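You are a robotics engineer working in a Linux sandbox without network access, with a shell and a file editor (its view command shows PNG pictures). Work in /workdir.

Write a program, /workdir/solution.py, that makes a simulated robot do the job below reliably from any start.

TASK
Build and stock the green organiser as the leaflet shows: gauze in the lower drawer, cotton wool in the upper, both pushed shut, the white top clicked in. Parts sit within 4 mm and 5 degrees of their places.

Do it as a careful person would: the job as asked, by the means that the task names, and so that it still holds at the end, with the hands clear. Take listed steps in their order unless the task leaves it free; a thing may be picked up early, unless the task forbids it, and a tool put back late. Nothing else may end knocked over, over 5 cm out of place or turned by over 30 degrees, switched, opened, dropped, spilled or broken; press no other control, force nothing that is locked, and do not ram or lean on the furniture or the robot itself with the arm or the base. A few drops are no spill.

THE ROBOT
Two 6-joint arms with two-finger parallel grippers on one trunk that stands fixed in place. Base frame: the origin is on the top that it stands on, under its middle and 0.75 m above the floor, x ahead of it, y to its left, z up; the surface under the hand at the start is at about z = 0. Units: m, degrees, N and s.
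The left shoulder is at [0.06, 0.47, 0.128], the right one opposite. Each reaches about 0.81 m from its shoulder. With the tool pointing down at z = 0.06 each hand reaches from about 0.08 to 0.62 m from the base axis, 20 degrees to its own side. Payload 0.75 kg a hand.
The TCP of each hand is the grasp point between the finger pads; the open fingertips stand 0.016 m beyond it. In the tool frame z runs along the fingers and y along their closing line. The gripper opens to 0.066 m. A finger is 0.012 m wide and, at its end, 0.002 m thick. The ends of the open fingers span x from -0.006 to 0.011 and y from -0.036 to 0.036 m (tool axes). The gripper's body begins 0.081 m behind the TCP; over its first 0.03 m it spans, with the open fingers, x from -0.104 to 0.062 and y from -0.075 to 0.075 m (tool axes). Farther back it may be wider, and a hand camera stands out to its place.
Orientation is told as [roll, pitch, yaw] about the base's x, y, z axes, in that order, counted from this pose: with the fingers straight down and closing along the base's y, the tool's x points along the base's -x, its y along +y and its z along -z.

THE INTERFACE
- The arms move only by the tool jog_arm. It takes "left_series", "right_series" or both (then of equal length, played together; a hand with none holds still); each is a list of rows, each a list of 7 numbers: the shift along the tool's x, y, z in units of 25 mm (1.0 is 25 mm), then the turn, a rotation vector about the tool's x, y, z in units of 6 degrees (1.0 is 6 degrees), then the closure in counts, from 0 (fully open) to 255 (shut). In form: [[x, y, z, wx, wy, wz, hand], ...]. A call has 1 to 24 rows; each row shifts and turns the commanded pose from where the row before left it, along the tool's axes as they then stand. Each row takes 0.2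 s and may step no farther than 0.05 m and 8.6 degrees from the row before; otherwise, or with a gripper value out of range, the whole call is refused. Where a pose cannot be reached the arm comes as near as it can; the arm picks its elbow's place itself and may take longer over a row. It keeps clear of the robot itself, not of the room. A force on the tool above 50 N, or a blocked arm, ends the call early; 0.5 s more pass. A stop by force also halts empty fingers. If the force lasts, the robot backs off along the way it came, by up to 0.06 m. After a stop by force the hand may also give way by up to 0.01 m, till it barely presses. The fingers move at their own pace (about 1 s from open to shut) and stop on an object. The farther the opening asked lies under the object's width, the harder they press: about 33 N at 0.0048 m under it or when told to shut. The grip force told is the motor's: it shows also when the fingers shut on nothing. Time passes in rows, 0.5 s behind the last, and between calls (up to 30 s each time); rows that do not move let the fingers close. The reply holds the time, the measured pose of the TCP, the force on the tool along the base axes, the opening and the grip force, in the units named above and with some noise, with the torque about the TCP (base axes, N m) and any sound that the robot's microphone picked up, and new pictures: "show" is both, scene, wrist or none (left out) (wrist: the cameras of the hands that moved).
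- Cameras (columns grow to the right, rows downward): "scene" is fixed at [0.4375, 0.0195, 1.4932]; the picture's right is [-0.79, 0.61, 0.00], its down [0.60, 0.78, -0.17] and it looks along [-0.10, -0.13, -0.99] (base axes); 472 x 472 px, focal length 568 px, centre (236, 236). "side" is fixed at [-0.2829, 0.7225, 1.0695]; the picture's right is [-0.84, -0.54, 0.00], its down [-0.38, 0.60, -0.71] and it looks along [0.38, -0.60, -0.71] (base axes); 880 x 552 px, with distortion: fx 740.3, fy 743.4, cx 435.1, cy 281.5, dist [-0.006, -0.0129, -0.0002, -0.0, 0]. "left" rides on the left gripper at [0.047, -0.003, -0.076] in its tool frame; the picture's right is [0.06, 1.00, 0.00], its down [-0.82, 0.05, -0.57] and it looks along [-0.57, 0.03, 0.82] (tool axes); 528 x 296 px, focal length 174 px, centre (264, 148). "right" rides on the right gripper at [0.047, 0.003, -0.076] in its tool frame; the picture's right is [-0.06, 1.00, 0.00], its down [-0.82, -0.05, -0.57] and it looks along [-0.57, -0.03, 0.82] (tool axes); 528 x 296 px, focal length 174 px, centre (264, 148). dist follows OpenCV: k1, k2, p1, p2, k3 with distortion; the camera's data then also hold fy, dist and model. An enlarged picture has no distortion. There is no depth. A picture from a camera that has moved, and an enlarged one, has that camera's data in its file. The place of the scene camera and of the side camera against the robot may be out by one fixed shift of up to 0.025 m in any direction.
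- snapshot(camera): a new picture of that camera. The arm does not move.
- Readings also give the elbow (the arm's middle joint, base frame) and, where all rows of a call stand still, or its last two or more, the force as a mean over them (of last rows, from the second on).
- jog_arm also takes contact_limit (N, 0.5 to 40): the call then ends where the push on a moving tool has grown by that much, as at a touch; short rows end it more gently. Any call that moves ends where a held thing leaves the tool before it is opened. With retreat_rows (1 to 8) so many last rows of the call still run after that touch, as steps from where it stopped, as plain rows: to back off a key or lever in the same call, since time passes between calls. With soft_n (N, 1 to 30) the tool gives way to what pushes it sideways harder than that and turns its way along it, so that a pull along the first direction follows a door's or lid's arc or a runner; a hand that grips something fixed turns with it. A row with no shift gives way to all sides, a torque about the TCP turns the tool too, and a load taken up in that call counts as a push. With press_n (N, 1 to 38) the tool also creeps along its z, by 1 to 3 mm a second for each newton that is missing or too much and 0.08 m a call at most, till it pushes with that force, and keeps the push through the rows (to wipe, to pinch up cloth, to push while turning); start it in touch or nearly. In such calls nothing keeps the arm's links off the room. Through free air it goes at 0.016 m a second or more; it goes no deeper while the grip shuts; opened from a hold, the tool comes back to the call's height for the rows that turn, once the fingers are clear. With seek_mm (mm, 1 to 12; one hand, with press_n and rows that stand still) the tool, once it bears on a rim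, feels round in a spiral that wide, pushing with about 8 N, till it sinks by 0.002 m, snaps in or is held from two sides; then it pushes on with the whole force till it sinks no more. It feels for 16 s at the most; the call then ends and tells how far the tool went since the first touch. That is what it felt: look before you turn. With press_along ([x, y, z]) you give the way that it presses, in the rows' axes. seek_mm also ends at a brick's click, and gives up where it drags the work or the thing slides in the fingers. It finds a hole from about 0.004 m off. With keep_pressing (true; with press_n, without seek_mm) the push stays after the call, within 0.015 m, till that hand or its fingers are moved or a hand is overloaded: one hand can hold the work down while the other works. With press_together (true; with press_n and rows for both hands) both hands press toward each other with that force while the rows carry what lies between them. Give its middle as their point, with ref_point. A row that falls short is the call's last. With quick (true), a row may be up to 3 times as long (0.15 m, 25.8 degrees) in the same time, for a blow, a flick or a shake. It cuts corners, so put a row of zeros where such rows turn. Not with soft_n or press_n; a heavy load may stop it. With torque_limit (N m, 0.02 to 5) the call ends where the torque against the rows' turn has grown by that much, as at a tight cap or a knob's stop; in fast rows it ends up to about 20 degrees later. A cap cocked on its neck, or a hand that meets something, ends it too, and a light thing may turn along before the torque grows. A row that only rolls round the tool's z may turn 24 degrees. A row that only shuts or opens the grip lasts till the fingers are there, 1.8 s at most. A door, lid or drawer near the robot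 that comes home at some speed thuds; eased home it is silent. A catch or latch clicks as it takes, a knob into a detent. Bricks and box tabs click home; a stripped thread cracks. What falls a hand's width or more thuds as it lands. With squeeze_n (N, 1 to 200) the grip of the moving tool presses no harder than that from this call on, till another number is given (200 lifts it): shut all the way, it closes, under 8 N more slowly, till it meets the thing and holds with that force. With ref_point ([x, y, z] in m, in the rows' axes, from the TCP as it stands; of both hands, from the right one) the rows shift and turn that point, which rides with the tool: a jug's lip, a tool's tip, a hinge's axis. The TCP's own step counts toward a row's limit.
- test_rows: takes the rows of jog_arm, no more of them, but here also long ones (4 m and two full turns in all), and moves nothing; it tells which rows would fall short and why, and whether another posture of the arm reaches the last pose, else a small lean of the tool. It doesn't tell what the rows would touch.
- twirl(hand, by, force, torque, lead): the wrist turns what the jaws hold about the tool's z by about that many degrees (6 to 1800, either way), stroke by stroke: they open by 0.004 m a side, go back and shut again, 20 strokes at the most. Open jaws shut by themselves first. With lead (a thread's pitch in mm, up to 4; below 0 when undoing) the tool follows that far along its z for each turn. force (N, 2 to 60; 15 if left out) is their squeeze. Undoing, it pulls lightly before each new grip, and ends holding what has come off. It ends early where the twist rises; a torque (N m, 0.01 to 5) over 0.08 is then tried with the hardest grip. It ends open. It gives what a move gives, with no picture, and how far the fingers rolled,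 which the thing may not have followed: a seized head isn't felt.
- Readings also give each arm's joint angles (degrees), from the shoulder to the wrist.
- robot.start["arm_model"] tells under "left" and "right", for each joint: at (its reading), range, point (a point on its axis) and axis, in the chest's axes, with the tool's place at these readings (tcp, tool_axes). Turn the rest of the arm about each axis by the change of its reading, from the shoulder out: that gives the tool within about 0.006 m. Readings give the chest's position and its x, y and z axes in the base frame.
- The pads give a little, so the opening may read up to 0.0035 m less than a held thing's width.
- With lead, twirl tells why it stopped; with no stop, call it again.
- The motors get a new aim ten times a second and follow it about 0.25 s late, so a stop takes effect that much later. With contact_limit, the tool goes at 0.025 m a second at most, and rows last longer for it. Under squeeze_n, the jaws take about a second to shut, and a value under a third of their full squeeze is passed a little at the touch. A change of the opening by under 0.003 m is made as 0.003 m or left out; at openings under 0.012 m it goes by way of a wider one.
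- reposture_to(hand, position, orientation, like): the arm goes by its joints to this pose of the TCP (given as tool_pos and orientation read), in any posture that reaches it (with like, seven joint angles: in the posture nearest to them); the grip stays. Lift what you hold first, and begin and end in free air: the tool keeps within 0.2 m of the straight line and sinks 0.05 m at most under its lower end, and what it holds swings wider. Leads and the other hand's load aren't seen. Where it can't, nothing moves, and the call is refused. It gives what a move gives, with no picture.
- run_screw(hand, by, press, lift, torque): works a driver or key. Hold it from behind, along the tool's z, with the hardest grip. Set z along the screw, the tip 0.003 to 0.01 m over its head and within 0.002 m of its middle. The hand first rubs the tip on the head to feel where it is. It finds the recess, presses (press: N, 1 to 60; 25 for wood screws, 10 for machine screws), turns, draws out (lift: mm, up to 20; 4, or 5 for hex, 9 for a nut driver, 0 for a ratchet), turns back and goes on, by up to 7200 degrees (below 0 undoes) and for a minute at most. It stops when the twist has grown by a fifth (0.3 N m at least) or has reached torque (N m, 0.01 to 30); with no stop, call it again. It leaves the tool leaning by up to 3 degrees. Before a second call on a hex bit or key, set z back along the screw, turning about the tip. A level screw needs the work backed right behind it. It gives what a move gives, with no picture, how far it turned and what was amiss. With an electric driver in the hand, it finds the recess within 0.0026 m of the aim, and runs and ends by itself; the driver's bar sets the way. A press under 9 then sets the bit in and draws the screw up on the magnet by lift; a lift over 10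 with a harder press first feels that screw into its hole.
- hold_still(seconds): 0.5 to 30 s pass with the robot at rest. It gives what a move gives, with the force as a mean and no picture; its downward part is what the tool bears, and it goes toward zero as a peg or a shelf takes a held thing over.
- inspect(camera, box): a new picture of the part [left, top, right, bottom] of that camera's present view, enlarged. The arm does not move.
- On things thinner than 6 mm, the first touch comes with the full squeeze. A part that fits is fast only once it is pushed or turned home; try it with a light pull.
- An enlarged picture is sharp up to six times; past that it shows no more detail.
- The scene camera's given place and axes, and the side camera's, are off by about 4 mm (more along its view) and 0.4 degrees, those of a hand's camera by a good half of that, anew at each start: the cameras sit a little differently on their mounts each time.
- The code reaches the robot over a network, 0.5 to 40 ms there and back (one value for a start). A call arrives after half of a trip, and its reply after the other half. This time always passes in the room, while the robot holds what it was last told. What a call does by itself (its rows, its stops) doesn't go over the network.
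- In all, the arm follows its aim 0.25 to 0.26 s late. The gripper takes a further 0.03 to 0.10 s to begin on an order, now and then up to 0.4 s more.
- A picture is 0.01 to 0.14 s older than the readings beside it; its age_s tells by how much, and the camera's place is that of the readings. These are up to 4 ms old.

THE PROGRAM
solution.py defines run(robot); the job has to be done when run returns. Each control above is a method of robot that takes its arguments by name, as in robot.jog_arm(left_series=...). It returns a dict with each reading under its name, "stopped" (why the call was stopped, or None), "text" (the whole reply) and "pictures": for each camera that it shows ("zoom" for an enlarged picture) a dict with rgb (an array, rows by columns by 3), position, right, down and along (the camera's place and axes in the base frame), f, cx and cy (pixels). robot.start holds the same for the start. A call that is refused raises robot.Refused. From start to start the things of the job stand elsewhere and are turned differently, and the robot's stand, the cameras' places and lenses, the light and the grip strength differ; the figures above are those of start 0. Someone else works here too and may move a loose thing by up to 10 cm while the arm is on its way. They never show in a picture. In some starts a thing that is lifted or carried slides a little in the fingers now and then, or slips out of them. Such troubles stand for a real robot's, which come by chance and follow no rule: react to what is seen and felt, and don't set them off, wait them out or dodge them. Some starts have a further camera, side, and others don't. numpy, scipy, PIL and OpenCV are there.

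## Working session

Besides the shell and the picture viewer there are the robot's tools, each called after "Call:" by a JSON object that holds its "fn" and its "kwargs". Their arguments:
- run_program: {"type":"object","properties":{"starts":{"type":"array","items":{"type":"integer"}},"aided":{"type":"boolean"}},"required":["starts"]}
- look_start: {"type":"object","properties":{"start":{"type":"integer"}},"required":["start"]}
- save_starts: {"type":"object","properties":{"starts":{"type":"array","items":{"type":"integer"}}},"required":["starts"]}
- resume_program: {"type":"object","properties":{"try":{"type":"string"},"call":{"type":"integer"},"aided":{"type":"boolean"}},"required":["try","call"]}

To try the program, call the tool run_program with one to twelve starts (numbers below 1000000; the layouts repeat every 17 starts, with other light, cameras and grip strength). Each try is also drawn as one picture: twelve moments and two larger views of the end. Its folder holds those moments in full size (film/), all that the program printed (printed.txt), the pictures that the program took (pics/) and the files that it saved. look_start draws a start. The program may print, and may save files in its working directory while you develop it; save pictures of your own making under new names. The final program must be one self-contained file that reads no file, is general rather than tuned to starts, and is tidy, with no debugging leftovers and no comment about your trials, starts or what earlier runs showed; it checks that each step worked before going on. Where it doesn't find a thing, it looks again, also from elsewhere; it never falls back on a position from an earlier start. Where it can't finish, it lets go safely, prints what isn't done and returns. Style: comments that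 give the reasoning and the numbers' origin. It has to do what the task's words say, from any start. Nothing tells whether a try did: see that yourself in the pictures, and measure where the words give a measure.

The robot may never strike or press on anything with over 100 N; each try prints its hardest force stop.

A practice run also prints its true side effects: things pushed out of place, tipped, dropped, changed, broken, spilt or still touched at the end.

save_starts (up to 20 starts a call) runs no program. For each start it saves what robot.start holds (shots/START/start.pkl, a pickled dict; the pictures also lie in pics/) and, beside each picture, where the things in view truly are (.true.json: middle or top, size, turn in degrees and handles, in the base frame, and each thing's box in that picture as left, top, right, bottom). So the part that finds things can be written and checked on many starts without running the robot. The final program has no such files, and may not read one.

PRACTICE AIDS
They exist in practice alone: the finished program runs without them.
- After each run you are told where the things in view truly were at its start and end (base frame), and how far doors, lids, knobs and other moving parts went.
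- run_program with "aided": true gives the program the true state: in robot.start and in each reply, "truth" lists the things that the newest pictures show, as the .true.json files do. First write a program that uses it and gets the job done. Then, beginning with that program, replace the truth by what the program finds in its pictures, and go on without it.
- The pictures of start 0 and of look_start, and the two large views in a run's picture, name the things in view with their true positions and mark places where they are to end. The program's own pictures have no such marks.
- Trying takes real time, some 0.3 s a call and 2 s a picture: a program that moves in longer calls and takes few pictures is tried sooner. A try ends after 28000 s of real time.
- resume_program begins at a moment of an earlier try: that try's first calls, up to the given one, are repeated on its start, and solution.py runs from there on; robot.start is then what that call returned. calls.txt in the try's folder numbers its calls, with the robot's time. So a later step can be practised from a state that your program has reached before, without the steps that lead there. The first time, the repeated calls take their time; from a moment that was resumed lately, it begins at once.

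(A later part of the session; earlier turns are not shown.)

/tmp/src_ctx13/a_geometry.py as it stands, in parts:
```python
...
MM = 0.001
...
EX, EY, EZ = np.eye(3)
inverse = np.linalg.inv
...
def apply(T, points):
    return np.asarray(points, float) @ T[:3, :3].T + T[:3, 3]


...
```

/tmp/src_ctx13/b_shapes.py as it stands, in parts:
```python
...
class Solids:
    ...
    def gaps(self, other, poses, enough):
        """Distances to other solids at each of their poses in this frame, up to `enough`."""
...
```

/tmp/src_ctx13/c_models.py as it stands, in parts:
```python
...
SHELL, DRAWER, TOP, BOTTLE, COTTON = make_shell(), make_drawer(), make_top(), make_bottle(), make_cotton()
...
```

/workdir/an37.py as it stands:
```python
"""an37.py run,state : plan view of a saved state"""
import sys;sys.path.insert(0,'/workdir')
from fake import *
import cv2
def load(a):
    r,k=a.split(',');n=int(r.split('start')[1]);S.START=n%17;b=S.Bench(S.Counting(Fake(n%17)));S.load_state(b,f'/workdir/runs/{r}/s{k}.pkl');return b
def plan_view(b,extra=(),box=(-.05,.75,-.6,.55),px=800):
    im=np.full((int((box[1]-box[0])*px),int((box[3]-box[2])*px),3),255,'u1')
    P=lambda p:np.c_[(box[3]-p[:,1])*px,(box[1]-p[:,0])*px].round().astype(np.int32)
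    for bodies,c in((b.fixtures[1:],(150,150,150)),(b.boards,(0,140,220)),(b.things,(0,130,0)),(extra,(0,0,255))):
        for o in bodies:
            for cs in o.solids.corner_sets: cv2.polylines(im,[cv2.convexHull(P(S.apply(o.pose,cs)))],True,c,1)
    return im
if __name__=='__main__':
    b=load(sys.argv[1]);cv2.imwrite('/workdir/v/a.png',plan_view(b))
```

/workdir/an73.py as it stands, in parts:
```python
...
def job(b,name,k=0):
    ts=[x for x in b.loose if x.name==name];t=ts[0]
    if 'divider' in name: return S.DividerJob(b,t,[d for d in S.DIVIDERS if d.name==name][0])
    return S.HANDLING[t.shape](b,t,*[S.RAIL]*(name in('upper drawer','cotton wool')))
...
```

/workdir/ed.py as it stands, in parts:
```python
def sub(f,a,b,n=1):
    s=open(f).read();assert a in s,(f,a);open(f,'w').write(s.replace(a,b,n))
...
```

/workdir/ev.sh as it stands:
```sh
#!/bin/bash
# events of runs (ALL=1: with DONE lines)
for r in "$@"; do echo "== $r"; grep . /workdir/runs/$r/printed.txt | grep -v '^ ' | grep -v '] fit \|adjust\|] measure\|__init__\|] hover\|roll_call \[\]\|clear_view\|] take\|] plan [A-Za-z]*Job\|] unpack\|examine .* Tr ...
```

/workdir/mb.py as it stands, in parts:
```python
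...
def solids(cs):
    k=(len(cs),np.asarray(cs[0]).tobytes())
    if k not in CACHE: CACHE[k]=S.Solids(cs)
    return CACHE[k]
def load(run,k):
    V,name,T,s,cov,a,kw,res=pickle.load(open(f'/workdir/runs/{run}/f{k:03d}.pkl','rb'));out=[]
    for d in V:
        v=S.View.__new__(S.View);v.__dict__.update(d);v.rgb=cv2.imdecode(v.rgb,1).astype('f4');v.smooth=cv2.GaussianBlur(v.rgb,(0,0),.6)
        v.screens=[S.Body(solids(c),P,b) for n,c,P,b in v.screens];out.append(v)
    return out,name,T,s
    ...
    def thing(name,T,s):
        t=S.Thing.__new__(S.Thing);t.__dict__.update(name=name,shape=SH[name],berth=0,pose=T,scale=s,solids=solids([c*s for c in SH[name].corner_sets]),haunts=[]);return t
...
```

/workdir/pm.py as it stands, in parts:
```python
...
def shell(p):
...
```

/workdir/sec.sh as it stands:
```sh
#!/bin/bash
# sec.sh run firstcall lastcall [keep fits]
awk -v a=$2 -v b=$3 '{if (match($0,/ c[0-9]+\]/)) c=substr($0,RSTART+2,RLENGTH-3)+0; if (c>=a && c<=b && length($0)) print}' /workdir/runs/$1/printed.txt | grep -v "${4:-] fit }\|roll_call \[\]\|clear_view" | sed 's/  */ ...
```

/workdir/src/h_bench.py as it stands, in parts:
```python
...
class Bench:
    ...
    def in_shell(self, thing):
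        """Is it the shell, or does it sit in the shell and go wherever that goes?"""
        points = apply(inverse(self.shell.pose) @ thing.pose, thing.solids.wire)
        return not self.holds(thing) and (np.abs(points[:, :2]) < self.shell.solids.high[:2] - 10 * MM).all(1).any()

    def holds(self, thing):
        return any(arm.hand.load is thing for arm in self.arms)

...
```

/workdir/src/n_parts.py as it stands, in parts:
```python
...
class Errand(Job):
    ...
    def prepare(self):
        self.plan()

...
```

```bash
cd /workdir && cat src/i_watch.py src/k_survey.py src/f_world.py
```

```text
# --------------------------------------------------------------------------------------
# Looking closely
# --------------------------------------------------------------------------------------

def vantage(arm, things, points, gauge, slants, screens, reserved=()):
    """Brings an arm's camera to where the things' edges tell most about the places of the points."""
    lens, obstacles = arm.bench.lenses[arm.name], arm.bench.bodies() + list(reserved)
    postures = [arm.joints]
    for distances, angles in (((0.19, 0.3), slants), ((0.22, 0.42), slants), ((0.2, 0.42), (10, 70))):
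        if len(postures) < 30:
            more = arm.viewpoints(points.mean(0), distances, angles, 1500)[:250]
            postures += list(more[arm.is_free(more, obstacles, Hand())][:50])

    def cost(q):
        tool = arm.chain.tool(q)
        view = lens.but(camera=tool @ arm.mount, screens=[*screens, *things, Body(fingers(66), tool, 3 * MM)])
        variance = 0.0
        for thing in things:
            seen = view.without(thing).edges(thing.shape, thing.pose, thing.scale)
            weight, motion = edge_motion(view, thing.shape, thing.pose, thing.scale, *seen)
            covariance = inverse((motion.T * weight) @ motion * 4 + inverse(doubt(5, 3, 0.003)))[:6, :6]
            for point in points:
                rates = gauge.T @ adjoint(pose(-point) @ thing.pose)[:3]
                variance += np.trace(rates @ covariance @ rates.T)
        return math.log(variance) / 2 + 0.3 * arm.strain(q) + 0.4 * math.sqrt(sweep(q, arm.joints))

    postures = sorted(postures, key=cost)[:10]
    if not reserved:
        arm.other.give_way(arm.bodies(postures[0], Hand(), 10 * MM))
    arm.travel_to_any(postures, reserved)
    arm.set_opening(FULL_OPENING)


def tell_ends(arm, view, drawer):
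    """A drawer's ends differ only by the knob, which may hide behind the far one. In doubt, that end is looked at."""
    for tries_left in (2, 1, 0):
        fits = (locate(view, drawer.placed(drawer.pose @ T), doubt(1, 0.5)) for T in HALF_TURNS)
        other, best = sorted(fits, key=lambda fit: fit.evidence)
        drawer.pose = best.pose
        if best.evidence > other.evidence + 10 or not tries_left:
            return
        before_knob = (drawer.pose @ drawer.at(0, -250, 150))[:3, 3]
        postures = arm.viewpoints(drawer.centre, (0.2, 0.34), (10, 60), 1500)
        with suppress(Setback):
            arm.travel_to_any(sorted(postures, key=lambda q: norm((arm.chain.tool(q) @ arm.mount)[:3, 3] - before_knob)))
        view = arm.bench.look(arm, drawer.corners, 25 * MM)
        drawer.pose = locate(view, drawer, doubt(3, 1), 30).pose


def examine(bench, thing, T):
    """Tells whether a lost thing is at about that pose, and if so notes it exactly, tilt included."""
    shell, guess = bench.shell, thing.placed(T)
    arm, sunk = bench.free_arm(guess.centre), shell.corners[:, 2].max() - guess.corners[:, 2].min()
    inside = shell in bench.things and bench.in_shell(guess) and sunk > 3 * MM
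    try:
        vantage(arm, [guess], guess.corners, np.eye(3), (15, 45), bench.things + bench.fixtures)
    except Setback:
        return False
    view = bench.look(arm, guess.corners, 25 * MM)
    if inside:
        relative = inverse(shell.pose) @ T
        bench.move_shell(locate(view, shell, doubt(3, 0.6), 30).pose)
        guess.pose = shell.pose @ relative
    covariance = doubt((10, 10, 5), (0.3, 0.3, 6) if thing is shell else (5, 5, 6), about=thing.solids.middle)
    either_way = thing.shape is DRAWER and not inside
    guesses = [guess.placed(guess.pose @ turned) for turned in HALF_TURNS[:1 + either_way]]
    fit = likeliest(locate(view, guess, covariance, 50, guess.yawed(6, 6), (0.96, 1, 1.04)) for guess in guesses)
    if inside:   # there few of its edges show, so the expected pose gets the benefit of the doubt
        near = locate(view, guess, doubt(2, 1, about=thing.solids.middle))
        fit = fit if fit.beats(near) or near.match < 0.4 else near
    guess.pose, in_full_view = fit.pose, thing.shape in LIKENESS and not inside
    if fit.match < 0.4 or fit.support < 25 or in_full_view and fit.weakest_match(thing.shape) < 0.47:
        return False
    if either_way:
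        tell_ends(arm, view, guess)
    if thing is shell:
        bench.move_shell(guess.pose)
    thing.pose = guess.pose
    bench.lost.remove(thing)
    bench.things.append(thing)
    return True


class Watch:
    """Measures a thing against the shell while an arm puts it in. The other arm's camera sees both from
    the side. Poses are kept as the working arm has them; what the two arms differ by is found as well."""

    def __init__(self, job, place, postures, points, gauge):
        """The view is chosen for the thing at `place` and the arm in the first of its postures."""
        arm, thing = job.arm, job.thing
        self.bench, self.arm, self.thing, self.play = job.bench, arm, thing, job.play
        self.site, self.error = pose(apply(place, points).mean(0)), np.eye(4)
        self.faint = False        # whether few of the thing's edges are expected to show
        vantage(arm.other, [thing.placed(place), self.bench.shell], apply(place, points), gauge, job.slants,
                self.bench.bodies(but=thing) + arm.bodies(postures[0]), arm.bodies([arm.joints, *postures], arm.hand, 15 * MM))

    def doubts(self, body):
        """How far off a body is as a rule, how far if it has been pushed or has slid, and variants for that case."""
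        arm = self.arm
        if body is self.bench.shell:
            return doubt((3, 3, 2), (0.4, 0.4, 1.2))[:6, :6], doubt((20, 20, 0), (0, 0, 5))[:6, :6], body.yawed(9, 3)
        if body is not arm.hand.load:
            usual, jump = (doubt(*spread, about=body.solids.middle)[:6, :6] for spread in self.play)
            return usual, jump, body.yawed(10, 5)
        carry = adjoint(inverse(arm.hand.grip))   # between the pads it can slide and swivel, but hardly anything else
        usual, jump = (carry @ doubt(*spread)[:6, :6] @ carry.T
                       for spread in (((3, 1, 3), (2, 3, 1.5)), ((10, 0, 10), (2, 15, 0))))
        return usual, jump, swivelled(body.pose, arm.tool[:3, 3], arm.tool[:3, 1], range(-55, 56, 5))

    def attempt(self, body, views, spread, *search):
        """Returns a body's fit, the steps that it calls for (of the shell, the thing and the error) and their covariance."""
        rates = np.vstack([np.eye(7, 6) @ np.hstack([
            adjoint(inverse(body.pose) @ self.bench.shell.pose) * (body not in self.bench.loose),
            np.eye(6) * (body is self.thing),
            -adjoint(inverse(body.pose) @ self.site) * by_other_arm]) for by_other_arm in (1, 0)])
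        # The models' sizes are good to 0.2 mm, but the outline of glass is vague.
        growth = 0.02 if body.shape is BOTTLE else 0.2 * MM / norm(body.solids.high - body.solids.low)
        expected = rates @ spread @ rates.T + np.kron(np.eye(2), doubt(0.2, 0.1, growth, body.solids.middle))
        fit, part = triangulate(views, body, expected, *search)
        gain = spread @ rates[part].T @ inverse(expected[part, part])
        return fit, (gain @ fit.drift).reshape(3, 6), spread - gain @ (expected[part, part] - fit.covariance) @ gain.T

    def is_credible(self, body, fit):
        if body is self.bench.shell:   # it is large and shows plenty of edges
            return fit.evidence > 45 and fit.weakest_match(SHELL) > 0.5
        return fit.is_sound or self.faint and fit.evidence > 5

    def measure(self, shell_only=False):
        bench, arm, thing, shell = self.bench, self.arm, self.thing, self.bench.shell
        spread = block_diag(self.doubts(shell)[0], self.doubts(thing)[0], doubt(3, 0.8)[:6, :6])
        for body in [shell] if shell_only else [shell, thing]:
            views = [bench.look(eye, body.corners, 25 * MM) for eye in (arm.other, arm)]
            views[0].camera = self.error @ views[0].camera
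            _, jump, variants = self.doubts(body)
            wider = spread + block_diag(jump * (body is shell), jump * (body is thing), 0 * jump)
            fit, steps, spread = self.attempt(body, views, spread)
            if fit.match < 0.7 and fit.evidence < 200:
                far = self.attempt(body, views, wider, 60, variants, (0.95, 1, 1.05))
                if far[0].is_sound and far[0].beats(fit):
                    fit, steps, spread = far
            if not self.is_credible(body, fit):
                bench.lose(body)
                raise Setback(f"the {body.name} is not where it should be")
            bench.move_shell(shell.pose @ small(steps[0]))
            thing.pose = thing.pose @ small(steps[1])
            self.error = self.site @ small(steps[2]) @ inverse(self.site) @ self.error
        if arm.hand.load and not shell_only:
            arm.hand.grip = inverse(arm.tool) @ thing.pose


# --------------------------------------------------------------------------------------
# Finding things
# --------------------------------------------------------------------------------------

NEARBY = grid((-6 * MM, 6 * MM), (-6 * MM, 6 * MM), 2 * MM)


class Overview:
    """A whole picture, as maps that speak for (above 0) or against an edge or a colour.
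    They say nothing where a known body hides the given height."""

    PAD = 300

    def __init__(self, view, height):
        self.view, self.colours = view, colour_maps(view)
        cells = np.dstack(np.meshgrid(*(np.arange(1.5, side, 4) for side in view.size)))
        self.clear = cv2.resize(view.shows(view.at_height(cells, height), 0).astype(np.float32), tuple(view.size))
        edges = (edge_maps(view, 1.6) / 0.4).clip(0, 1)   # so that a pale thing's edges count as much as any
        maps = (np.dstack([edges, *self.colours.values()]) - 0.5) * self.clear[..., None]
        self.maps = np.pad(np.moveaxis(maps, -1, 0).copy(), [(0, 0)] + [(self.PAD, self.PAD)] * 2)
        self.wide = view.but(centre=view.centre + self.PAD, size=view.size + 2 * self.PAD, screens=[])

    def slide(self, thing, T, shifts):
        """The thing's best likeness (-1 to 1) at any of the shifts from a pose, and the pose that has it."""
        def some(index, count):
            return index[::len(index) // count + 1]

        def agreement(pixels, channels):
            cells = pixels.round().astype(int) @ strides + channels * self.maps[0].size
            return self.maps.take(slides[:, None] + cells, mode="clip").sum(1) / max(len(cells), 1)

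        shape, wide = thing.shape, self.wide
        middle, strides = thing.placed(T).centre, (1, wide.size[0])
        slides = (wide.pixels(middle + shifts) - wide.pixels(middle)).round().astype(int) @ strides
        index, pixels, normals = wide.edges(shape, T, thing.scale)
        sharp = some(np.flatnonzero(shape.weight[index] > 0.5), 150)
        colours = [agreement(some(spots, 60), 8 + list(self.colours).index(name))
                   for name, spots in wide.skin(shape, T, thing.scale)] or [0]
        likeness = agreement(pixels[sharp], direction_of(normals[sharp])) + (np.mean(colours, 0) + np.min(colours, 0)) / 2
        return likeness.max(), pose(shifts[likeness.argmax()]) @ T

    def best(self, thing, poses, shifts):
        return max((self.slide(thing, T, shifts) for T in poses), key=lambda item: item[0])

    def spot(self, thing, places):
        """The likeliest few poses of a thing that rests on a level grid of places, with their likeness."""
        view, shape = self.view, thing.shape
        height = view.camera[2, 3] - places[0, 2]
        size = round(norm(shape.high - shape.low) * view.f / height)
        hint = np.min([ndimage.maximum_filter(ndimage.uniform_filter(self.colours[name] * self.clear, 5), size // 2)
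                       for name in set(shape.colours) & set(self.colours)], axis=0)
        places = places[view.but(screens=[]).shows(places)]
        places = places[sample(hint, view.pixels(places + shape.middle[2] * EZ)) > 0.4]
        patches = places[:, :2] // (height / 5) @ (1, 100)   # within a patch the shape looks much the same
        found = []
        for patch, rest in itertools.product(np.unique(patches), RESTS[shape]):
            anchor = places[patches == patch].mean(0)
            # With so many steps to a half turn, no corner is missed by over 7 mm.
            count = math.ceil(np.ptp(apply(rest, shape.corners)[:, :2], axis=0).max() / (9 * MM))
            poses = (level(*anchor, k * math.pi / count) @ scaled(rest, thing.scale) for k in range(2 * count))
            found += [self.slide(thing, T, places[patches == patch] - anchor) for T in poses]
        chosen = []
        for _, T in sorted(found, key=lambda item: -item[0]):
            if len(chosen) < 10 and all(np.abs(thing.placed(T).corners - other.corners).max() > 40 * MM for other in chosen):
                chosen.append(thing.placed(T))
        return sorted((self.best(thing, other.yawed(4, 2), NEARBY) for other in chosen), key=lambda item: -item[0])[:3]


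def find_workplace(bench, view, berth):
    """Finds the leaflet, which stands ahead and to the right, and then the mat and the shelf on its two sides."""
    leaflet = Thing("leaflet", LEAFLET, shift(0.55, -0.25, bench.table), 1.0, berth)
    leaflet.pose = Overview(view, bench.table).best(leaflet, leaflet.yawed(18, 1), grid((-0.2, 0.2), (-0.2, 0.2), 4 * MM))[1]
    leaflet.pose = locate(view, leaflet, doubt((12, 12, 1), (0.2, 0.2, 2)), 12, leaflet.yawed(4, 1)).pose
    # The leaflet leans on the far wall, about 0.36 m along the shelf and, less surely, 0.19 m out from it.
    stand = np.array([0.362, 0.19, 0])
    workplace, view = Thing("workplace", WORKPLACE, leaflet.pose @ pose(-stand), 1.0), view.but(screens=[*view.screens, leaflet])
    covariance = doubt((6, 15, 1), (0.2, 0.2, 2), about=stand)
    guesses = (leaflet.pose @ level(0, aside * MM, 0, yaw * DEG) @ pose(-stand)
               for aside in range(-24, 25, 12) for yaw in (-3, -1, 1, 3))
    bench.furnish(likeliest(fit_edges([view], workplace, covariance, drift_to(workplace, T)) for T in guesses).pose, leaflet)


def sight_shell(bench):
    """Takes the shell to be where the scene camera sees it, which may be 25 mm out."""
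    clear_view(bench)
    bench.things = []
    shell = bench.shell
    for _, T in Overview(bench.look(None), bench.table).spot(shell, bench.tabletop(6 * MM)):
        view = bench.look(None, shell.placed(T).corners, 30 * MM)
        fit = likeliest(locate(view, Thing(shell.name, SHELL, T, scale), doubt((10, 10, 1), (0.3, 0.3, 3), 0.02), 20)
                        for scale in np.arange(0.96, 1.21, 0.03))
        if fit.match > 0.5:
            shell.resize(fit.pose, fit.scale)
            return bench.things.append(shell)
    raise Setback("the shell is not in sight")


def get_bearings(bench):
    """Finds the shell and the furniture, and by how much the arms and all cameras are out."""
    shell, lens = bench.shell, bench.lenses["scene"]
    find_workplace(bench, bench.look(None), 10 * MM)
    for _ in range(4):
        try:
            sight_shell(bench)
            before = lens.pixels(shell.corners)
            calibrate(bench)
            clear_view(bench)
        except Setback as setback:
            print(setback)
            continue
        view = bench.look(None, shell.corners, 40 * MM)
        seen = shell.placed(locate(view, shell, doubt(15, 0.6), 60, depths=(0.98, 1, 1.02)).pose)
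        if np.abs(lens.pixels(seen.corners) - before).max() < 2:   # else it has been moved meanwhile
            lens.camera, bench.shell_origin = pose(shell.centre - seen.centre) @ lens.camera, shell.pose
            return find_workplace(bench, bench.look(None).but(screens=sum((arm.bodies() for arm in bench.arms), [shell])), 5 * MM)
    raise Setback("the arms and cameras could not be calibrated on the shell")


def clear_view(bench):
    """Swings each arm to where it hides the least of the table from the scene camera."""
    places = grid((0.15, 0.65), (-0.6, 0.45), 30 * MM)
    for arm in bench.arms:
        def cost(q):
            return 0.02 * sweep(q, arm.joints) - bench.lenses["scene"].but(screens=arm.bodies(q)).shows(places).mean()

        arm.travel_to_any(sorted([arm.joints, *arm.stations(500)], key=cost))


def outlooks(bench):
    """Whole pictures of the table: from the scene camera, then from the hands at one place after another."""
    clear_view(bench)
    yield bench.look(None)
    for target in ((0.45, -0.48), (0.45, 0.3), (0.55, -0.1), (0.22, -0.35), (0.2, 0.2), (0.2, -0.05)):
        target = np.array([*target, bench.table])
        arm = bench.free_arm(target)
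        postures = sorted(arm.viewpoints(target, (0.3, 0.42), (0, 50)), key=lambda q: -arm.chain.tool(q)[2, 3])
        with suppress(Setback):
            arm.travel_to_any(postures)
            arm.set_opening(FULL_OPENING)
            yield bench.look(arm)


def lookalikes(bench, view, thing):
    """What looks like a thing in a view: on the table, or on the shell's rim if it may have fallen there."""
    # Others may lie in the shell or on the rack, but the shell must not be taken for a drawer.
    yield from Overview(view, bench.table + (1 if thing.shape is DRAWER else 14) * MM).spot(thing, bench.tabletop(6 * MM))
    if thing.haunts and thing.shape in (GAUZE, COTTON, TOP):
        x, y, z = bench.shell.solids.high
        rim = apply(bench.shell.pose @ shift(z=z), grid((-x, x), (-y, y), 6 * MM))
        yield from Overview(view, rim[0, 2] + 5 * MM).spot(thing, rim)


def search(bench):
    """Looks for the lost things. What looks like one from afar is examined from near by."""
    bench.unseen = [Body(ANYWHERE, pose())]
    for strictness in (1.0, 0.6, 0.4):
        for view in outlooks(bench):
            for thing in list(bench.lost):
                least = strictness * LIKENESS.get(thing.shape, 0.55)
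                if any(likeness > least and examine(bench, thing, T) for likeness, T in lookalikes(bench, view, thing)):
                    view.screens.append(thing)
            if not bench.lost:
                return


def roll_call(bench):
    """Sees whether all things are still where they were, and finds those that are not."""
    bench.call("hold_still", seconds=1.0)   # fingers that have lost a thing take that long to shut
    view = bench.look(None)
    for thing in (bench.shell, *bench.loose):
        if thing in bench.things and thing.shape in LIKENESS and not bench.holds(thing):
            overview = Overview(view.without(thing), thing.centre[2])
            shown = overview.view.shows(apply(thing.pose, thing.shape.skin * thing.scale)).mean()
            if shown > 0.5 and overview.slide(thing, thing.pose, NEARBY)[0] < 0.6 * shown * LIKENESS[thing.shape]:
                thing.haunts = [thing.pose]
                bench.lose(thing)
    try:
        for thing in list(bench.lost):
            any(examine(bench, thing, T) for T in thing.haunts if norm((thing.placed(T).centre - thing.centre)[:2]) < 0.1)
        if bench.lost:
            search(bench)
    finally:
        bench.unseen = []


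def unpack(bench, rack):
    """Replaces the rack by its dividers, and notes the boards, which low fingers and drawers must keep off."""
    view = bench.look(None)
    places = bench.tabletop(4 * MM)
    wood = sample(ndimage.minimum_filter(colour_maps(view)["wood"], 3), view.pixels(places)) > 0.8
    places = places[wood & view.shows(places) & (rack.solids.distance(apply(inverse(rack.pose), places)) > 20 * MM)]
    places = places[np.linalg.norm(places - np.median(places, axis=0), axis=1) < 0.25]
    pegs = [box((-d.length / 2, d.length / 2), (-8, 8), (0, 12.5)) + (*d.racked, BOARD) for d in DIVIDERS]
    bench.boards = [Body(Solids([rack.solids.corner_sets[0], *np.multiply(pegs, MM * rack.scale)]), rack.pose)]
    if len(places) > 100:
        outline = cv2.boxPoints(cv2.minAreaRect(places[:, :2].astype(np.float32)))
        bench.boards.append(Body(Solids([prism(outline, (0, BOARD * MM * rack.scale))]), shift(z=bench.table)))
    dividers = [Thing(d.name, d.shape, rack.pose @ rack.at(*d.racked, BOARD), rack.scale) for d in DIVIDERS]
    bench.things = [thing for thing in bench.things if thing is not rack] + dividers
    return dividers


# --------------------------------------------------------------------------------------
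# What stands around the arms
# --------------------------------------------------------------------------------------

@dataclass(eq=False)
class Body:
    solids: Solids
    pose: np.ndarray
    berth: float = 0.0            # extra room that it gets because its place is in doubt


class Thing(Body):
    """A part of the kit, where it was last seen."""

    def __init__(self, name, shape, T, scale, berth=0.0):
        self.name, self.shape, self.berth = name, shape, berth
        self.haunts = []          # poses at which to look first if it gets lost near them
        self.resize(T, scale)

    def resize(self, T, scale):
        self.solids, self.pose, self.scale = Solids([corners * scale for corners in self.shape.corner_sets]), T, scale

    @property
    def corners(self):
        return apply(self.pose, self.solids.bounds)

    @property
    def centre(self):
        return apply(self.pose, self.solids.middle)

    def placed(self, T):
        other = copy.copy(self)
        other.pose = T
        return other

    def yawed(self, limit, step):
        return swivelled(self.pose, self.centre, EZ, range(-limit, limit + 1, step))

    def at(self, x=0.0, y=0.0, z=0.0):
        """A shift given in the model's mm."""
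        return pose(np.array([x, y, z]) * MM * self.scale)


def meet(a, b, room=4 * MM):
    """Do two bodies come nearer than that?"""
    return a.solids.gaps(b.solids, (inverse(a.pose) @ b.pose)[None], room)[0] < room


# The workplace (mm). Its frame lies on the table under the shelf's near front corner, x along the shelf.
SHELF = box((-6, 492), (-168, 0), (369, 390))
MAT = box((17, 576), (204, 1027), (-0.5, 0))
SAMPLE = [box((415, 575), (425, 677), (0, 45)), box((415, 575), (581, 677), (45, 110))]   # a finished organiser
WORKPLACE = Shape([SHELF, MAT, *SAMPLE], "any", spacing=8)
# To be kept off: the shelf with what stands on it, the sample with some room to spare, the two walls and the shelf's brackets.
FURNITURE = [solids_mm(SHELF, box((30, 492), (-168, -90), (390, 520)), box((50, 492), (-90, -15), (390, 440))),
             solids_mm(*[box((x, 576), (y, 690), (0, z)) for x, y, z in ((407, 415, 52), (407, 572, 118), (460, 415, 118))]),
             solids_mm(box((-300, 620), (-200, -168), (0, 700))), solids_mm(box((576, 620), (-200, 1200), (0, 700)))]
FURNITURE += [solids_mm([(x + d, y, z) for d in (-10, 10) for y, z in ((-168, 227), (-150, 227), (-168, 369), (-30, 369))])
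              for x in (66, 397)]
LEAFLET = Shape([[(x + d, y, z) for y in (-209, 209) for x, z in ((0, 0), (149, 261)) for d in (0, 3)]], "white", spacing=8)
TABLE = solids_mm(box((-600, 1200), (-1200, 1200), (-200, 0)))
CLUTTER = 135 * MM       # no part of the kit is taller, even standing on a board
ANYWHERE = solids_mm(box((180, 800), (-600, 600), (0, 121)), box((0, 180), (-340, 340), (0, 121)))   # where parts may stand
WORK_AREA = (-0.03, 0.68), (-0.65, 0.62)
```

```bash
cd /workdir && W=220 ./ev.sh 036_start220 | grep -v '^$' | head -40; cat an80.py; cat an73.py; ls runs/036_start220/s*.pkl | tr '\n' ' '
```

```text
== 036_start220
[230s c49] get_bearings shell err [3.89 0.05 0.4 -0.04 -0.23 -0.66] 1.142/1.142 room [1.04 -4.11 0.02]
[965s c314] plan ShiftShell shell right cost [2.61]
[988s c316] plan ShiftShell shell right cost [2.61]
[1026s c337] do DONE ShiftShell shell 60.7s
gauze: no arm can get there
Stopped, the gauze could not be put in its place. Not done: gauze, upper drawer, cotton wool, bottle, top.
[1846s c425] VERDICT tld(0,0,1;0) lld(0,0,1;0) lsd(-1,0,1;0) lsd(0,-1,1;0) tsd(0,0,1;0) gd(-2,0,1;0) gd(-2,0,-49;0) gau(-100,-28,4;20) fol(-207,110,-46;-19) spi(152,-315,-3) ot(491,97,-95;30)
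[1846s c425] end
from an73 import *
b=load(sys.argv[1]);j=job(b,sys.argv[2])
others=[o for o in b.loose if o is not j.thing and o.shape in S.HANDLING]
print(bool(j.try_plan()),S.COST,bool(j.try_plan(np.inf,others)),S.COST)
e=S.ShiftShell(j,[])
tp=j.try_plan
def spy(*a):
    r=tp(*a);R.append(S.COST[0]);return r
j.try_plan=spy
for radius in (25,40,70):
    out=[]
    for step in S.ring(radius,0,12):
        R=[];h=e.helps([S.inverse(b.shell.pose)@S.pose(step*1e-3)@b.shell.pose]);out.append(f'{step[:2].round()}{R}')
    print(*out)
print(bool(e.try_plan()),len(e.goals))
"""re-plan each job's first plan of earlier runs with the present source; env ONLY=regex"""
from an37 import *
import re,time
S.say=lambda *a:None; S.save_state=lambda b:None
def job(b,name,k=0):
    ts=[x for x in b.loose if x.name==name];t=ts[0]
    if 'divider' in name: return S.DividerJob(b,t,[d for d in S.DIVIDERS if d.name==name][0])
    return S.HANDLING[t.shape](b,t,*[S.RAIL]*(name in('upper drawer','cotton wool')))
if __name__=='__main__':
  for r in sys.argv[1:]:
    txt=open(f'/workdir/runs/{r}/printed.txt').read();pos=0;out=[]
    for name in [d.name for d in S.DIVIDERS]+['lower drawer','gauze','upper drawer','cotton wool','bottle','top']:
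        c0=int(re.search(r'c(\d+)\]',txt[pos:])[1]) if pos else 0
        n=min(k for k in (int(f.split('/s')[-1][:-4]) for f in S.os.popen(f'ls /workdir/runs/{r}/s[0-9]*.pkl').read().split()) if k>=c0)
        if re.search(os.environ.get('ONLY','.'),name):
            b=load(f'{r},{n:03d}');j=job(b,name);t0=time.time();old=re.search(r'plan (\w+) .* cost \[([\d.]+)',txt[pos:])
            try:
                e=j.prepare() or j
                if e is not j or S.COST[0]>float(old[2])+1 or S.COST[0]>S.AWKWARD: out.append(f'{name}: {type(e).__name__} {e.thing.name} {S.COST[0]} (was {old and old.groups()}) {time.time()-t0:.0f}s')
            except S.Setback as s: out.append(f'{name}: NONE (was {old and old.groups()})')
        m=re.search(rf'c\d+\] do DONE \w+Job {name}',txt[pos:])
        if not m: break
        pos+=m.start()
    if out: print(r,'L',int(r.split('start')[1])%17,out,flush=True)
runs/036_start220/s070.pkl runs/036_start220/s079.pkl runs/036_start220/s120.pkl runs/036_start220/s132.pkl runs/036_start220/s171.pkl runs/036_start220/s186.pkl runs/036_start220/s219.pkl runs/036_start220/s231.pkl runs/036_start220/s269.pkl runs/036_start220/s282.pkl runs/036_start220/s314.pkl runs/036_start220/s316.pkl runs/036_start220/s337.pkl runs/036_start220/s349.pkl runs/036_start220/s390.pkl runs/036_start220/s414.pkl runs/036_start220/s416.pkl runs/036_start220/s418.pkl runs/036_start220/s420.pkl 
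```

```bash
cd /workdir && ./sec.sh 036_start220 305 340 | cut -c1-220 | head -70; cat an37.py | head -40
```

```text
[907s c305] measure [44.47 45.63 49.15 -0.29 -0.12 89.8 ] ERR [-0.82 -0.55 -1.67] yaw -0.2 tilt 1 z [0.051, 0.12] shell [0.397, -0.082, 0.052] -94.0 14.5s
[921s c312] measure [44.56 46.51 2.46 0.18 -0.34 89.95] ERR [-0.62 0.2 -0.99] yaw -0.1 shell [0.397, -0.083, 0.052] -94.0
[921s c312] do DONE DividerJob tall short divider [0.32 0.79 0.47] 110.2s
[927s c314] plan DrawerJob lower drawer left cost [0.5] at [-46.76 -22.84 36.53] z [0. 0. -1.] x [-0. -1. 0.] end [-74.35 -100.7 2.2 ]
[934s c314] plan DrawerJob lower drawer left cost [0.51] at [-46.76 -22.84 36.53] z [0. 0. -1.] x [-0. -1. 0.] end [-74.35 -100.7 2.2 ]
[938s c314] plan DrawerJob lower drawer left cost [0.51] at [-46.76 -22.84 36.53] z [0. 0. -1.] x [-0. -1. 0.] end [-74.35 -100.7 2.2 ]
[942s c314] plan DrawerJob lower drawer left cost [0.47] at [-46.76 -22.84 36.53] z [0. 0. -1.] x [-0. -1. 0.] end [-74.35 -100.7 2.2 ]
[949s c314] plan DrawerJob lower drawer left cost [0.47] at [-46.76 -22.84 36.53] z [0. 0. -1.] x [-0. -1. 0.] end [-74.35 -100.7 2.2 ]
[956s c314] plan DrawerJob lower drawer left cost [0.47] at [-46.76 -22.84 36.53] z [0. 0. -1.] x [-0. -1. 0.] end [-74.35 -100.7 2.2 ]
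[959s c314] plan DrawerJob lower drawer left cost [0.47] at [-46.76 -22.84 36.53] z [0. 0. -1.] x [-0. -1. 0.] end [-74.35 -100.7 2.2 ]
[965s c314] plan DrawerJob lower drawer left cost [0.47] at [-46.76 -22.84 36.53] z [0. 0. -1.] x [-0. -1. 0.] end [-74.35 -100.7 2.2 ]
[965s c314] plan ShiftShell shell right cost [2.61] at [-7.2 -85.3 46.56] z [-0.17 0. -0.98] x [0.98 0. -0.17] end [-8.87 -19.83 0.47] 36.2s
[988s c316] plan ShiftShell shell right cost [2.61] at [-7.2 -85.3 46.56] z [-0.17 0. -0.98] x [0.98 0. -0.17] end [-8.87 -19.83 0.47]
[1007s c327] take ('width', 0.0026, 30.0) 19.3s
[1026s c337] examine shell True at [37.41 -7.48 5.15] err [-18. 6. -1.]
[1026s c337] do DONE ShiftShell shell 60.7s
[1034s c337] plan DrawerJob lower drawer left cost [0.5] at [-46.76 -22.84 36.53] z [0. 0. -1.] x [-0. -1. 0.] end [-74.35 -100.7 2.2 ]
"""an37.py run,state : plan view of a saved state"""
import sys;sys.path.insert(0,'/workdir')
from fake import *
import cv2
def load(a):
    r,k=a.split(',');n=int(r.split('start')[1]);S.START=n%17;b=S.Bench(S.Counting(Fake(n%17)));S.load_state(b,f'/workdir/runs/{r}/s{k}.pkl');return b
def plan_view(b,extra=(),box=(-.05,.75,-.6,.55),px=800):
    im=np.full((int((box[1]-box[0])*px),int((box[3]-box[2])*px),3),255,'u1')
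    P=lambda p:np.c_[(box[3]-p[:,1])*px,(box[1]-p[:,0])*px].round().astype(np.int32)
    for bodies,c in((b.fixtures[1:],(150,150,150)),(b.boards,(0,140,220)),(b.things,(0,130,0)),(extra,(0,0,255))):
        for o in bodies:
            for cs in o.solids.corner_sets: cv2.polylines(im,[cv2.convexHull(P(S.apply(o.pose,cs)))],True,c,1)
    return im
if __name__=='__main__':
    b=load(sys.argv[1]);cv2.imwrite('/workdir/v/a.png',plan_view(b))
```

```bash
cd /workdir && grep -n "def gaps" -A22 src/b_shapes.py && cat > an81.py <<'E'
from an73 import *
b=load(sys.argv[1])
g=[t for t in b.things if t.name=='gauze'][0]
print(g.solids.gaps(b.shell.solids,(S.inverse(g.pose)@b.shell.pose)[None],0.05), S.apply(S.inverse(b.shell.pose),g.corners)*1e3, b.shell.solids.low,b.shell.solids.high)
print([t.name for t in b.loose])
E
python3 an81.py 036_start220,314; python3 an81.py 036_start220,070;  python3 an81.py 036_start220,414
```

```text
83:    def gaps(self, other, poses, enough):
84-        """Distances to other solids at each of their poses in this frame, up to `enough`."""
85-        gaps = np.full(len(poses), enough)
86-        bounds = apply_each(poses, other.bounds)
87-        close = np.flatnonzero(self.near(bounds.min(1), bounds.max(1), enough))
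88-        if len(close):
89-            for a, b, relative in ((self, other, poses[close]), (other, self, inverse(poses[close]))):
90-                points = apply_each(relative, b.wire)
91-                which, index = np.nonzero(a.near(points, points, enough))
92-                if len(which):
93-                    np.minimum.at(gaps, close[which], a.distance(points[which, index]))
94-        return gaps
95-
96-
97-def solids_mm(*corner_sets):
98-    return Solids([np.asarray(corners, float) * MM for corners in corner_sets])
99-
100-
101-class Shape(Solids):
102-    """A thing to be found in pictures. Corners and marks are given in mm at scale 1.
103-
104-    paint: a colour's name, or a function that names the colour of each point in mm.
105-    marks: printed or punched outlines, as rows of point, direction, lighter side and the face's normal.
[0.01] [[-196.5  -123.27    2.54]
 [-197.13 -122.87   24.9 ]
 [-242.28  -12.76   -0.78]
 [-242.92  -12.35   21.58]
 [-145.46 -102.1     3.6 ]
 [-146.09 -101.69   25.97]
 [-191.24    8.42    0.28]
 [-191.88    8.83   22.65]] [-0.14 -0.09  0.  ] [0.14 0.09 0.11]
['upper drawer', 'lower drawer', 'gauze', 'cotton wool', 'top', 'bottle']
[-0.] [[-185.8  -100.68    2.51]
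 [-186.43 -100.27   24.88]
 [-231.58    9.84   -0.81]
 [-232.22   10.25   21.55]
 [-134.76  -79.5     3.57]
 [-135.39  -79.1    25.94]
 [-180.54   31.01    0.25]
 [-181.18   31.42   22.62]] [-0.14 -0.09  0.  ] [0.14 0.09 0.11]
['upper drawer', 'lower drawer', 'gauze', 'cotton wool', 'top', 'bottle', 'tall long divider', 'low long divider', 'left short divider', 'right short divider', 'tall short divider']
[-0.] [[-174.49  -78.88    2.52]
 [-175.13  -78.38   24.88]
 [-220.67   31.46   -1.26]
 [-221.31   31.96   21.11]
 [-123.52  -57.51    3.5 ]
 [-124.17  -57.01   25.87]
 [-169.71   52.82   -0.27]
 [-170.35   53.32   22.09]] [-0.14 -0.09  0.  ] [0.14 0.09 0.11]
['upper drawer', 'cotton wool', 'top', 'bottle']
```

```bash
cd /workdir && sed -n 1,155p src/c_models.py
```

```text
# --------------------------------------------------------------------------------------
# The kit. Lengths are mm, measured from enlarged pictures and given for a shell 240 mm wide;
# the whole kit comes in one common scale, which is found from the shell.
# Shell frame: x to the right as seen from the drawers' side, y to the back, z up from its foot.
# --------------------------------------------------------------------------------------

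FLOOR, FRONT, RIM = 2.2, 42.5, 99.6      # heights of the floor, the front wall and the tall walls
INSIDE_Y = 73.4                          # inner faces of the front and back walls
BAY_LEFT, BAY_RIGHT = -117.4, -31.3      # inner faces of the drawers' bay
BAY_X = (BAY_LEFT + BAY_RIGHT) / 2
RAIL, LEDGE = 46.5, 92.0                 # what the upper drawer and the top rest on
TRAY_LEFT, TRAY_RIGHT = -28.8, 117.4     # inner faces of the part that takes the dividers
TRAY_X = (TRAY_LEFT + TRAY_RIGHT) / 2
LOW_Y, TALL_Y = -23.0, 18.9              # grooves of the long dividers
THIRD = 24.35                            # grooves of the low short dividers, from the tray's middle
PLATE = 1.42                             # half a divider's thickness
SHUT_Y = -1.3                            # middle of a shut drawer
DRAWER_X, DRAWER_Y, DRAWER_Z = 41.9, 74.7, 39.0   # half width, half length and height
TOP_X, TOP_Y, TOP_Z = 42.3, 72.55, 16.4           # likewise


def groove(x, y, facing, foot, height):
    """Two ribs with flared tops, standing out from a wall; facing 0 is toward +y."""
    section = ((1.7, foot), (4.15, foot), (4.15, height), (1.7, height - 4))
    return [apply(level(x, y, 0, facing * DEG), [(side * u, v, z) for u, z in section for v in (0, 3.6)])
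            for side in (-1, 1)]


def floor_holes():
    """The tray's floor has patches of oval holes, lying and standing by turns."""
    patches = [(k * 48.45, -48.75, 2, 2) for k in (-1, 0, 1)] + [(0, -2.05, 9, 1)] + [(k * 37.3, 47.45, 4, 1) for k in (-1, 1)]
    marks = []
    for x, y, columns, rows in patches:
        for i, j in itertools.product(range(2 * columns + 1), range(2 * rows + 1)):
            if (i + j) % 2 == 0:
                a, b, phase = (2.0, 3.15, 0) if j % 2 else (3.15, 2.0, math.pi / 2)
                for angle in phase + np.arange(6) * math.pi / 3:
                    c, s = math.cos(angle), math.sin(angle)
                    point = (TRAY_X + x + (i - columns) * 6.01 + a * c, y + (j - rows) * 6.71 + b * s, FLOOR)
                    marks.append([point, (-a * s, b * c, 0), (b * c, a * s, 0), EZ])
    return marks


def make_shell():
    def corner(radius, k):   # the rounded front right corner
        return 108.5 + radius * math.sin(k * math.pi / 8), -64.5 - radius * math.cos(k * math.pi / 8)

    bay = BAY_LEFT, BAY_RIGHT
    solids = [prism([(-120, -76), (-120, 76), (120, 76)] + [corner(11.5, k) for k in range(5)], (0, FLOOR)),
              box((-120, BAY_LEFT), (-76, INSIDE_Y), (FLOOR, RIM)),
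              box((BAY_RIGHT, TRAY_LEFT), (-76, INSIDE_Y), (FLOOR, RIM)),
              box((-120, 120), (INSIDE_Y, 76), (FLOOR, RIM)),
              box(bay, (-76, -INSIDE_Y), (90.4, RIM)),
              box(bay, (-76, -68.6), (RAIL - 2, RAIL)),
              box((TRAY_LEFT, 108.5), (-76, -INSIDE_Y), (FLOOR, FRONT))]
    solids += [prism([corner(r, j) for r in (8.9, 11.5) for j in (k, k + 1)], (FLOOR, FRONT)) for k in range(4)]
    for xs in ((BAY_LEFT, BAY_LEFT + 6.5), (BAY_RIGHT - 6.5, BAY_RIGHT)):
        solids += [box(xs, (-INSIDE_Y, INSIDE_Y), (LEDGE - 2, LEDGE)), box(xs, (-68.6, INSIDE_Y), (RAIL - 2, RAIL))]
    ys = np.linspace(-64.5, INSIDE_Y, 7)   # the right wall sweeps up toward the back
    zs = np.polyval(np.polyfit([-64.5, -40, 0, 40, INSIDE_Y], [FRONT, 49.9, 61.6, 79.3, RIM], 4), ys)
    solids += [[(x, ys[j], z) for x in (TRAY_RIGHT, 120) for j in (k, k + 1) for z in (FLOOR, zs[j])] for k in range(6)]
    for y, height in ((LOW_Y, 40), (TALL_Y, 60)):
        solids += groove(TRAY_LEFT, y, -90, FLOOR, height) + groove(TRAY_RIGHT, y, 90, FLOOR, height)
    solids += groove(TRAY_X, INSIDE_Y, 180, FLOOR, 56.7)
    solids += groove(TRAY_X - THIRD, -INSIDE_Y, 0, FLOOR, 37.3) + groove(TRAY_X + THIRD, -INSIDE_Y, 0, FLOOR, 37.3)
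    return Shape(solids, "green", floor_holes())


def divider_solids(length, height, grooves=()):
    """A plate along x on its tapered foot, with grooves on both faces."""
    half = length / 2
    solids = [np.vstack([box((-half, half), (-PLATE, PLATE), (6, height)), box((1 - half, half - 1), (-0.7, 0.7), (0,))])]
    for x in grooves:
        solids += groove(x, PLATE, 0, 6, height - 4) + groove(x, -PLATE, 180, 6, height - 4)
    return solids


def make_drawer():
    x, y, heights = DRAWER_X, DRAWER_Y, (1.8, DRAWER_Z)
    solids = [prism([(-x, -y), (x, -y), (x, y - 3.8), (x - 3.3, y), (3.3 - x, y), (-x, y - 3.8)], (0, 1.8)),
              box((-x, x), (-y, 1.9 - y), heights), box((3.3 - x, x - 3.3), (y - 1.9, y), heights),
              box((-9.5, 9.5), (-y - 12, -y), (14.7, 26.5))]
    for side in (-1, 1):
        solids += [box((side * x, side * (x - 1.9)), (1.9 - y, y - 3.8), heights),
                   prism([(side * (x - u), y - v) for u, v in ((0, 3.8), (1.9, 3.8), (3.3, 1.9), (3.3, 0))], heights)]
    return Shape(solids, lambda u, v, w: "knob" if v < -y - 4 else "green")


def make_top():
    x, y, wall, heights = TOP_X, TOP_Y, 2.5, (3, TOP_Z)
    solids = [np.vstack([box((-x, x), (-y, y), (3,)), box((1 - x, x - 1), (1 - y, y - 1), (0,))]),
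              box((wall - x, x - wall), (-1.7, 1.7), heights)]
    for side in (-1, 1):
        solids += [box((-x, x), (side * y, side * (y - wall)), heights),
                   box((side * x, side * (x - wall)), (wall - y, y - wall), heights)]
    return Shape(solids, "white")


def make_bottle():
    def paint(x, y, z):
        return "pale" if z > 96 or 26 < z < 52 else "brown" if 64 < z < 84 or z < 13 else "any"

    bands = [[point, np.cross(EZ, point), EZ * lighter, unit(point * (1, 1, 0))]
             for z, lighter in ((20.5, 1), (56.5, -1), (62.5, 0)) for point in ring(17.1, z, 36)]
    return Shape([np.vstack([ring(15.7, 0), ring(17.1, 4), ring(17.1, 73.5), ring(8, 94)]),
                  np.vstack([ring(10.8, 94), ring(10.8, 110.2)])], paint, bands, spacing=2.5)


def make_cotton():
    outline = [(sx * x, sy * y) for sx in (-1, 1) for sy in (-1, 1) for x, y in ((23, 42), (20.5, 49), (13, 52))]
    return Shape([prism(outline, (0, 23))], "bright", rounded=True, roughness=1.2)


SHELL, DRAWER, TOP, BOTTLE, COTTON = make_shell(), make_drawer(), make_top(), make_bottle(), make_cotton()
GAUZE = Shape([box((-24.2, 24.2), (-52.4, 52.4), (0, 19.6))], "label", rounded=True)


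@dataclass
class Divider:
    name: str
    length: float
    height: float
    grooves: tuple
    racked: tuple        # its place on the board on which the dividers come
    seat: tuple          # x, y and turn (degrees) in the shell
    mouth: float         # height of the lower of the two grooves that take it
    edge: float          # height of the highest edge on which its foot could land
    wall: tuple          # direction of a wall that is higher still and can guide it

    def __post_init__(self):
        self.solids = divider_solids(self.length, self.height, self.grooves)
        self.shape = Shape(self.solids, "white", spacing=2)


FRONT_ROW, BACK_ROW = (LOW_Y - PLATE - INSIDE_Y) / 2, (TALL_Y + PLATE + INSIDE_Y) / 2
DIVIDERS = [Divider("tall long divider", 144.9, 65.6, (0,), (0, -4.8), (TRAY_X, TALL_Y, 0), 60, 70, (-1, 0)),
            Divider("low long divider", 144.9, 43.6, (-THIRD, THIRD), (0, -59), (TRAY_X, LOW_Y, 0), 40, 55, (-1, 0)),
            Divider("left short divider", 47.9, 40.1, (), (-68.7, -113.7), (TRAY_X - THIRD, FRONT_ROW, 90), 40, 46, (0, 0)),
            Divider("right short divider", 47.9, 40.1, (), (-1.5, -113.7), (TRAY_X + THIRD, FRONT_ROW, 90), 40, 46, (0, 0)),
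            Divider("tall short divider", 52.2, 59.9, (), (66.5, -113.7), (TRAY_X, BACK_ROW, 90), 60, 68, (0, 1))]
BOARD = 8.3              # thickness of the boards on which the parts are laid out
RACK = Shape([box((-106.9, 106.9), (-141, 141), (0, BOARD))]
             + [solid + (*d.racked, BOARD) for d in DIVIDERS for solid in d.solids],
             lambda x, y, z: "white" if z > BOARD + 0.1 else "wood" if y < 20 else "any")

# How each thing may rest on the table, the right way up first.
RESTS = {shape: [np.eye(4)] for shape in (SHELL, RACK, DRAWER, GAUZE, COTTON, TOP, BOTTLE)}
RESTS[BOTTLE].append(shift(-50 * MM, 0, 17.1 * MM) @ turn(EY, math.pi / 2))
RESTS.update({d.shape: [np.eye(4), shift(z=(PLATE + 3.6 * bool(d.grooves)) * MM) @ turn(EX, math.pi / 2) @ pose(-d.shape.middle)]
              for d in DIVIDERS})

# From afar, the things themselves score more than this, and whatever else looks like them scores less.
LIKENESS = {SHELL: 0.25, RACK: 0.25, BOTTLE: 0.22, DRAWER: 0.5, GAUZE: 0.5, COTTON: 0.55, TOP: 0.6}
```

```bash
cd /workdir && cp -r src /tmp/src_ctx14 && PYTHONPATH=. python3 - <<'E'
from ed import *
sub('/workdir/src/h_bench.py','''        """Is it the shell, or does it sit in the shell and go wherever that goes?"""
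        points = apply(inverse(self.shell.pose) @ thing.pose, thing.solids.wire)
        return not self.holds(thing) and (np.abs(points[:, :2]) < self.shell.solids.high[:2] - 10 * MM).all(1).any()
''','''        """Is it the shell, or does it sit in the shell and go wherever that goes? Of a drawer, the back end is enough."""
        point = thing.solids.middle + 0.9 * EY * thing.solids.high * (thing.shape is DRAWER)
        point = apply(inverse(self.shell.pose) @ thing.pose, point)
        return not self.holds(thing) and (np.abs(point) < self.shell.solids.high)[:2].all()
''')
E
cat ed.py; ./mk.sh; cat > an82.py <<'E'
from an73 import *
b=load(sys.argv[1]);print([t.name for t in b.loose])
j=job(b,sys.argv[2]);t0=time.time()
e=j.prepare() or j
print(type(e).__name__,e.thing.name,S.COST,time.time()-t0, e.way[-1][:3,3]*1e3)
E
python3 an82.py 036_start220,414 gauze
```

```text
def sub(f,a,b,n=1):
    s=open(f).read();assert a in s,(f,a);open(f,'w').write(s.replace(a,b,n))
def cut(f,a,b,new):
    s=open(f).read();i=s.index(a);k=s.index(b,i) if b else len(s);open(f,'w').write(s[:i]+new+s[k:])
import glob
A,B,C,D,E,F,G,H,I=(glob.glob(f'/workdir/src/{c}_*.py')[0] for c in 'abcdefghi');M='/workdir/src/m_jobs.py';T='/workdir/dev_tail.py'
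K='/workdir/src/k_survey.py';N='/workdir/src/n_parts.py';Z='/workdir/src/z_main.py'
['upper drawer', 'gauze', 'cotton wool', 'top', 'bottle']
ShiftShell shell [3.44] 38.24456262588501 [39.83  3.69 -0.17]
```

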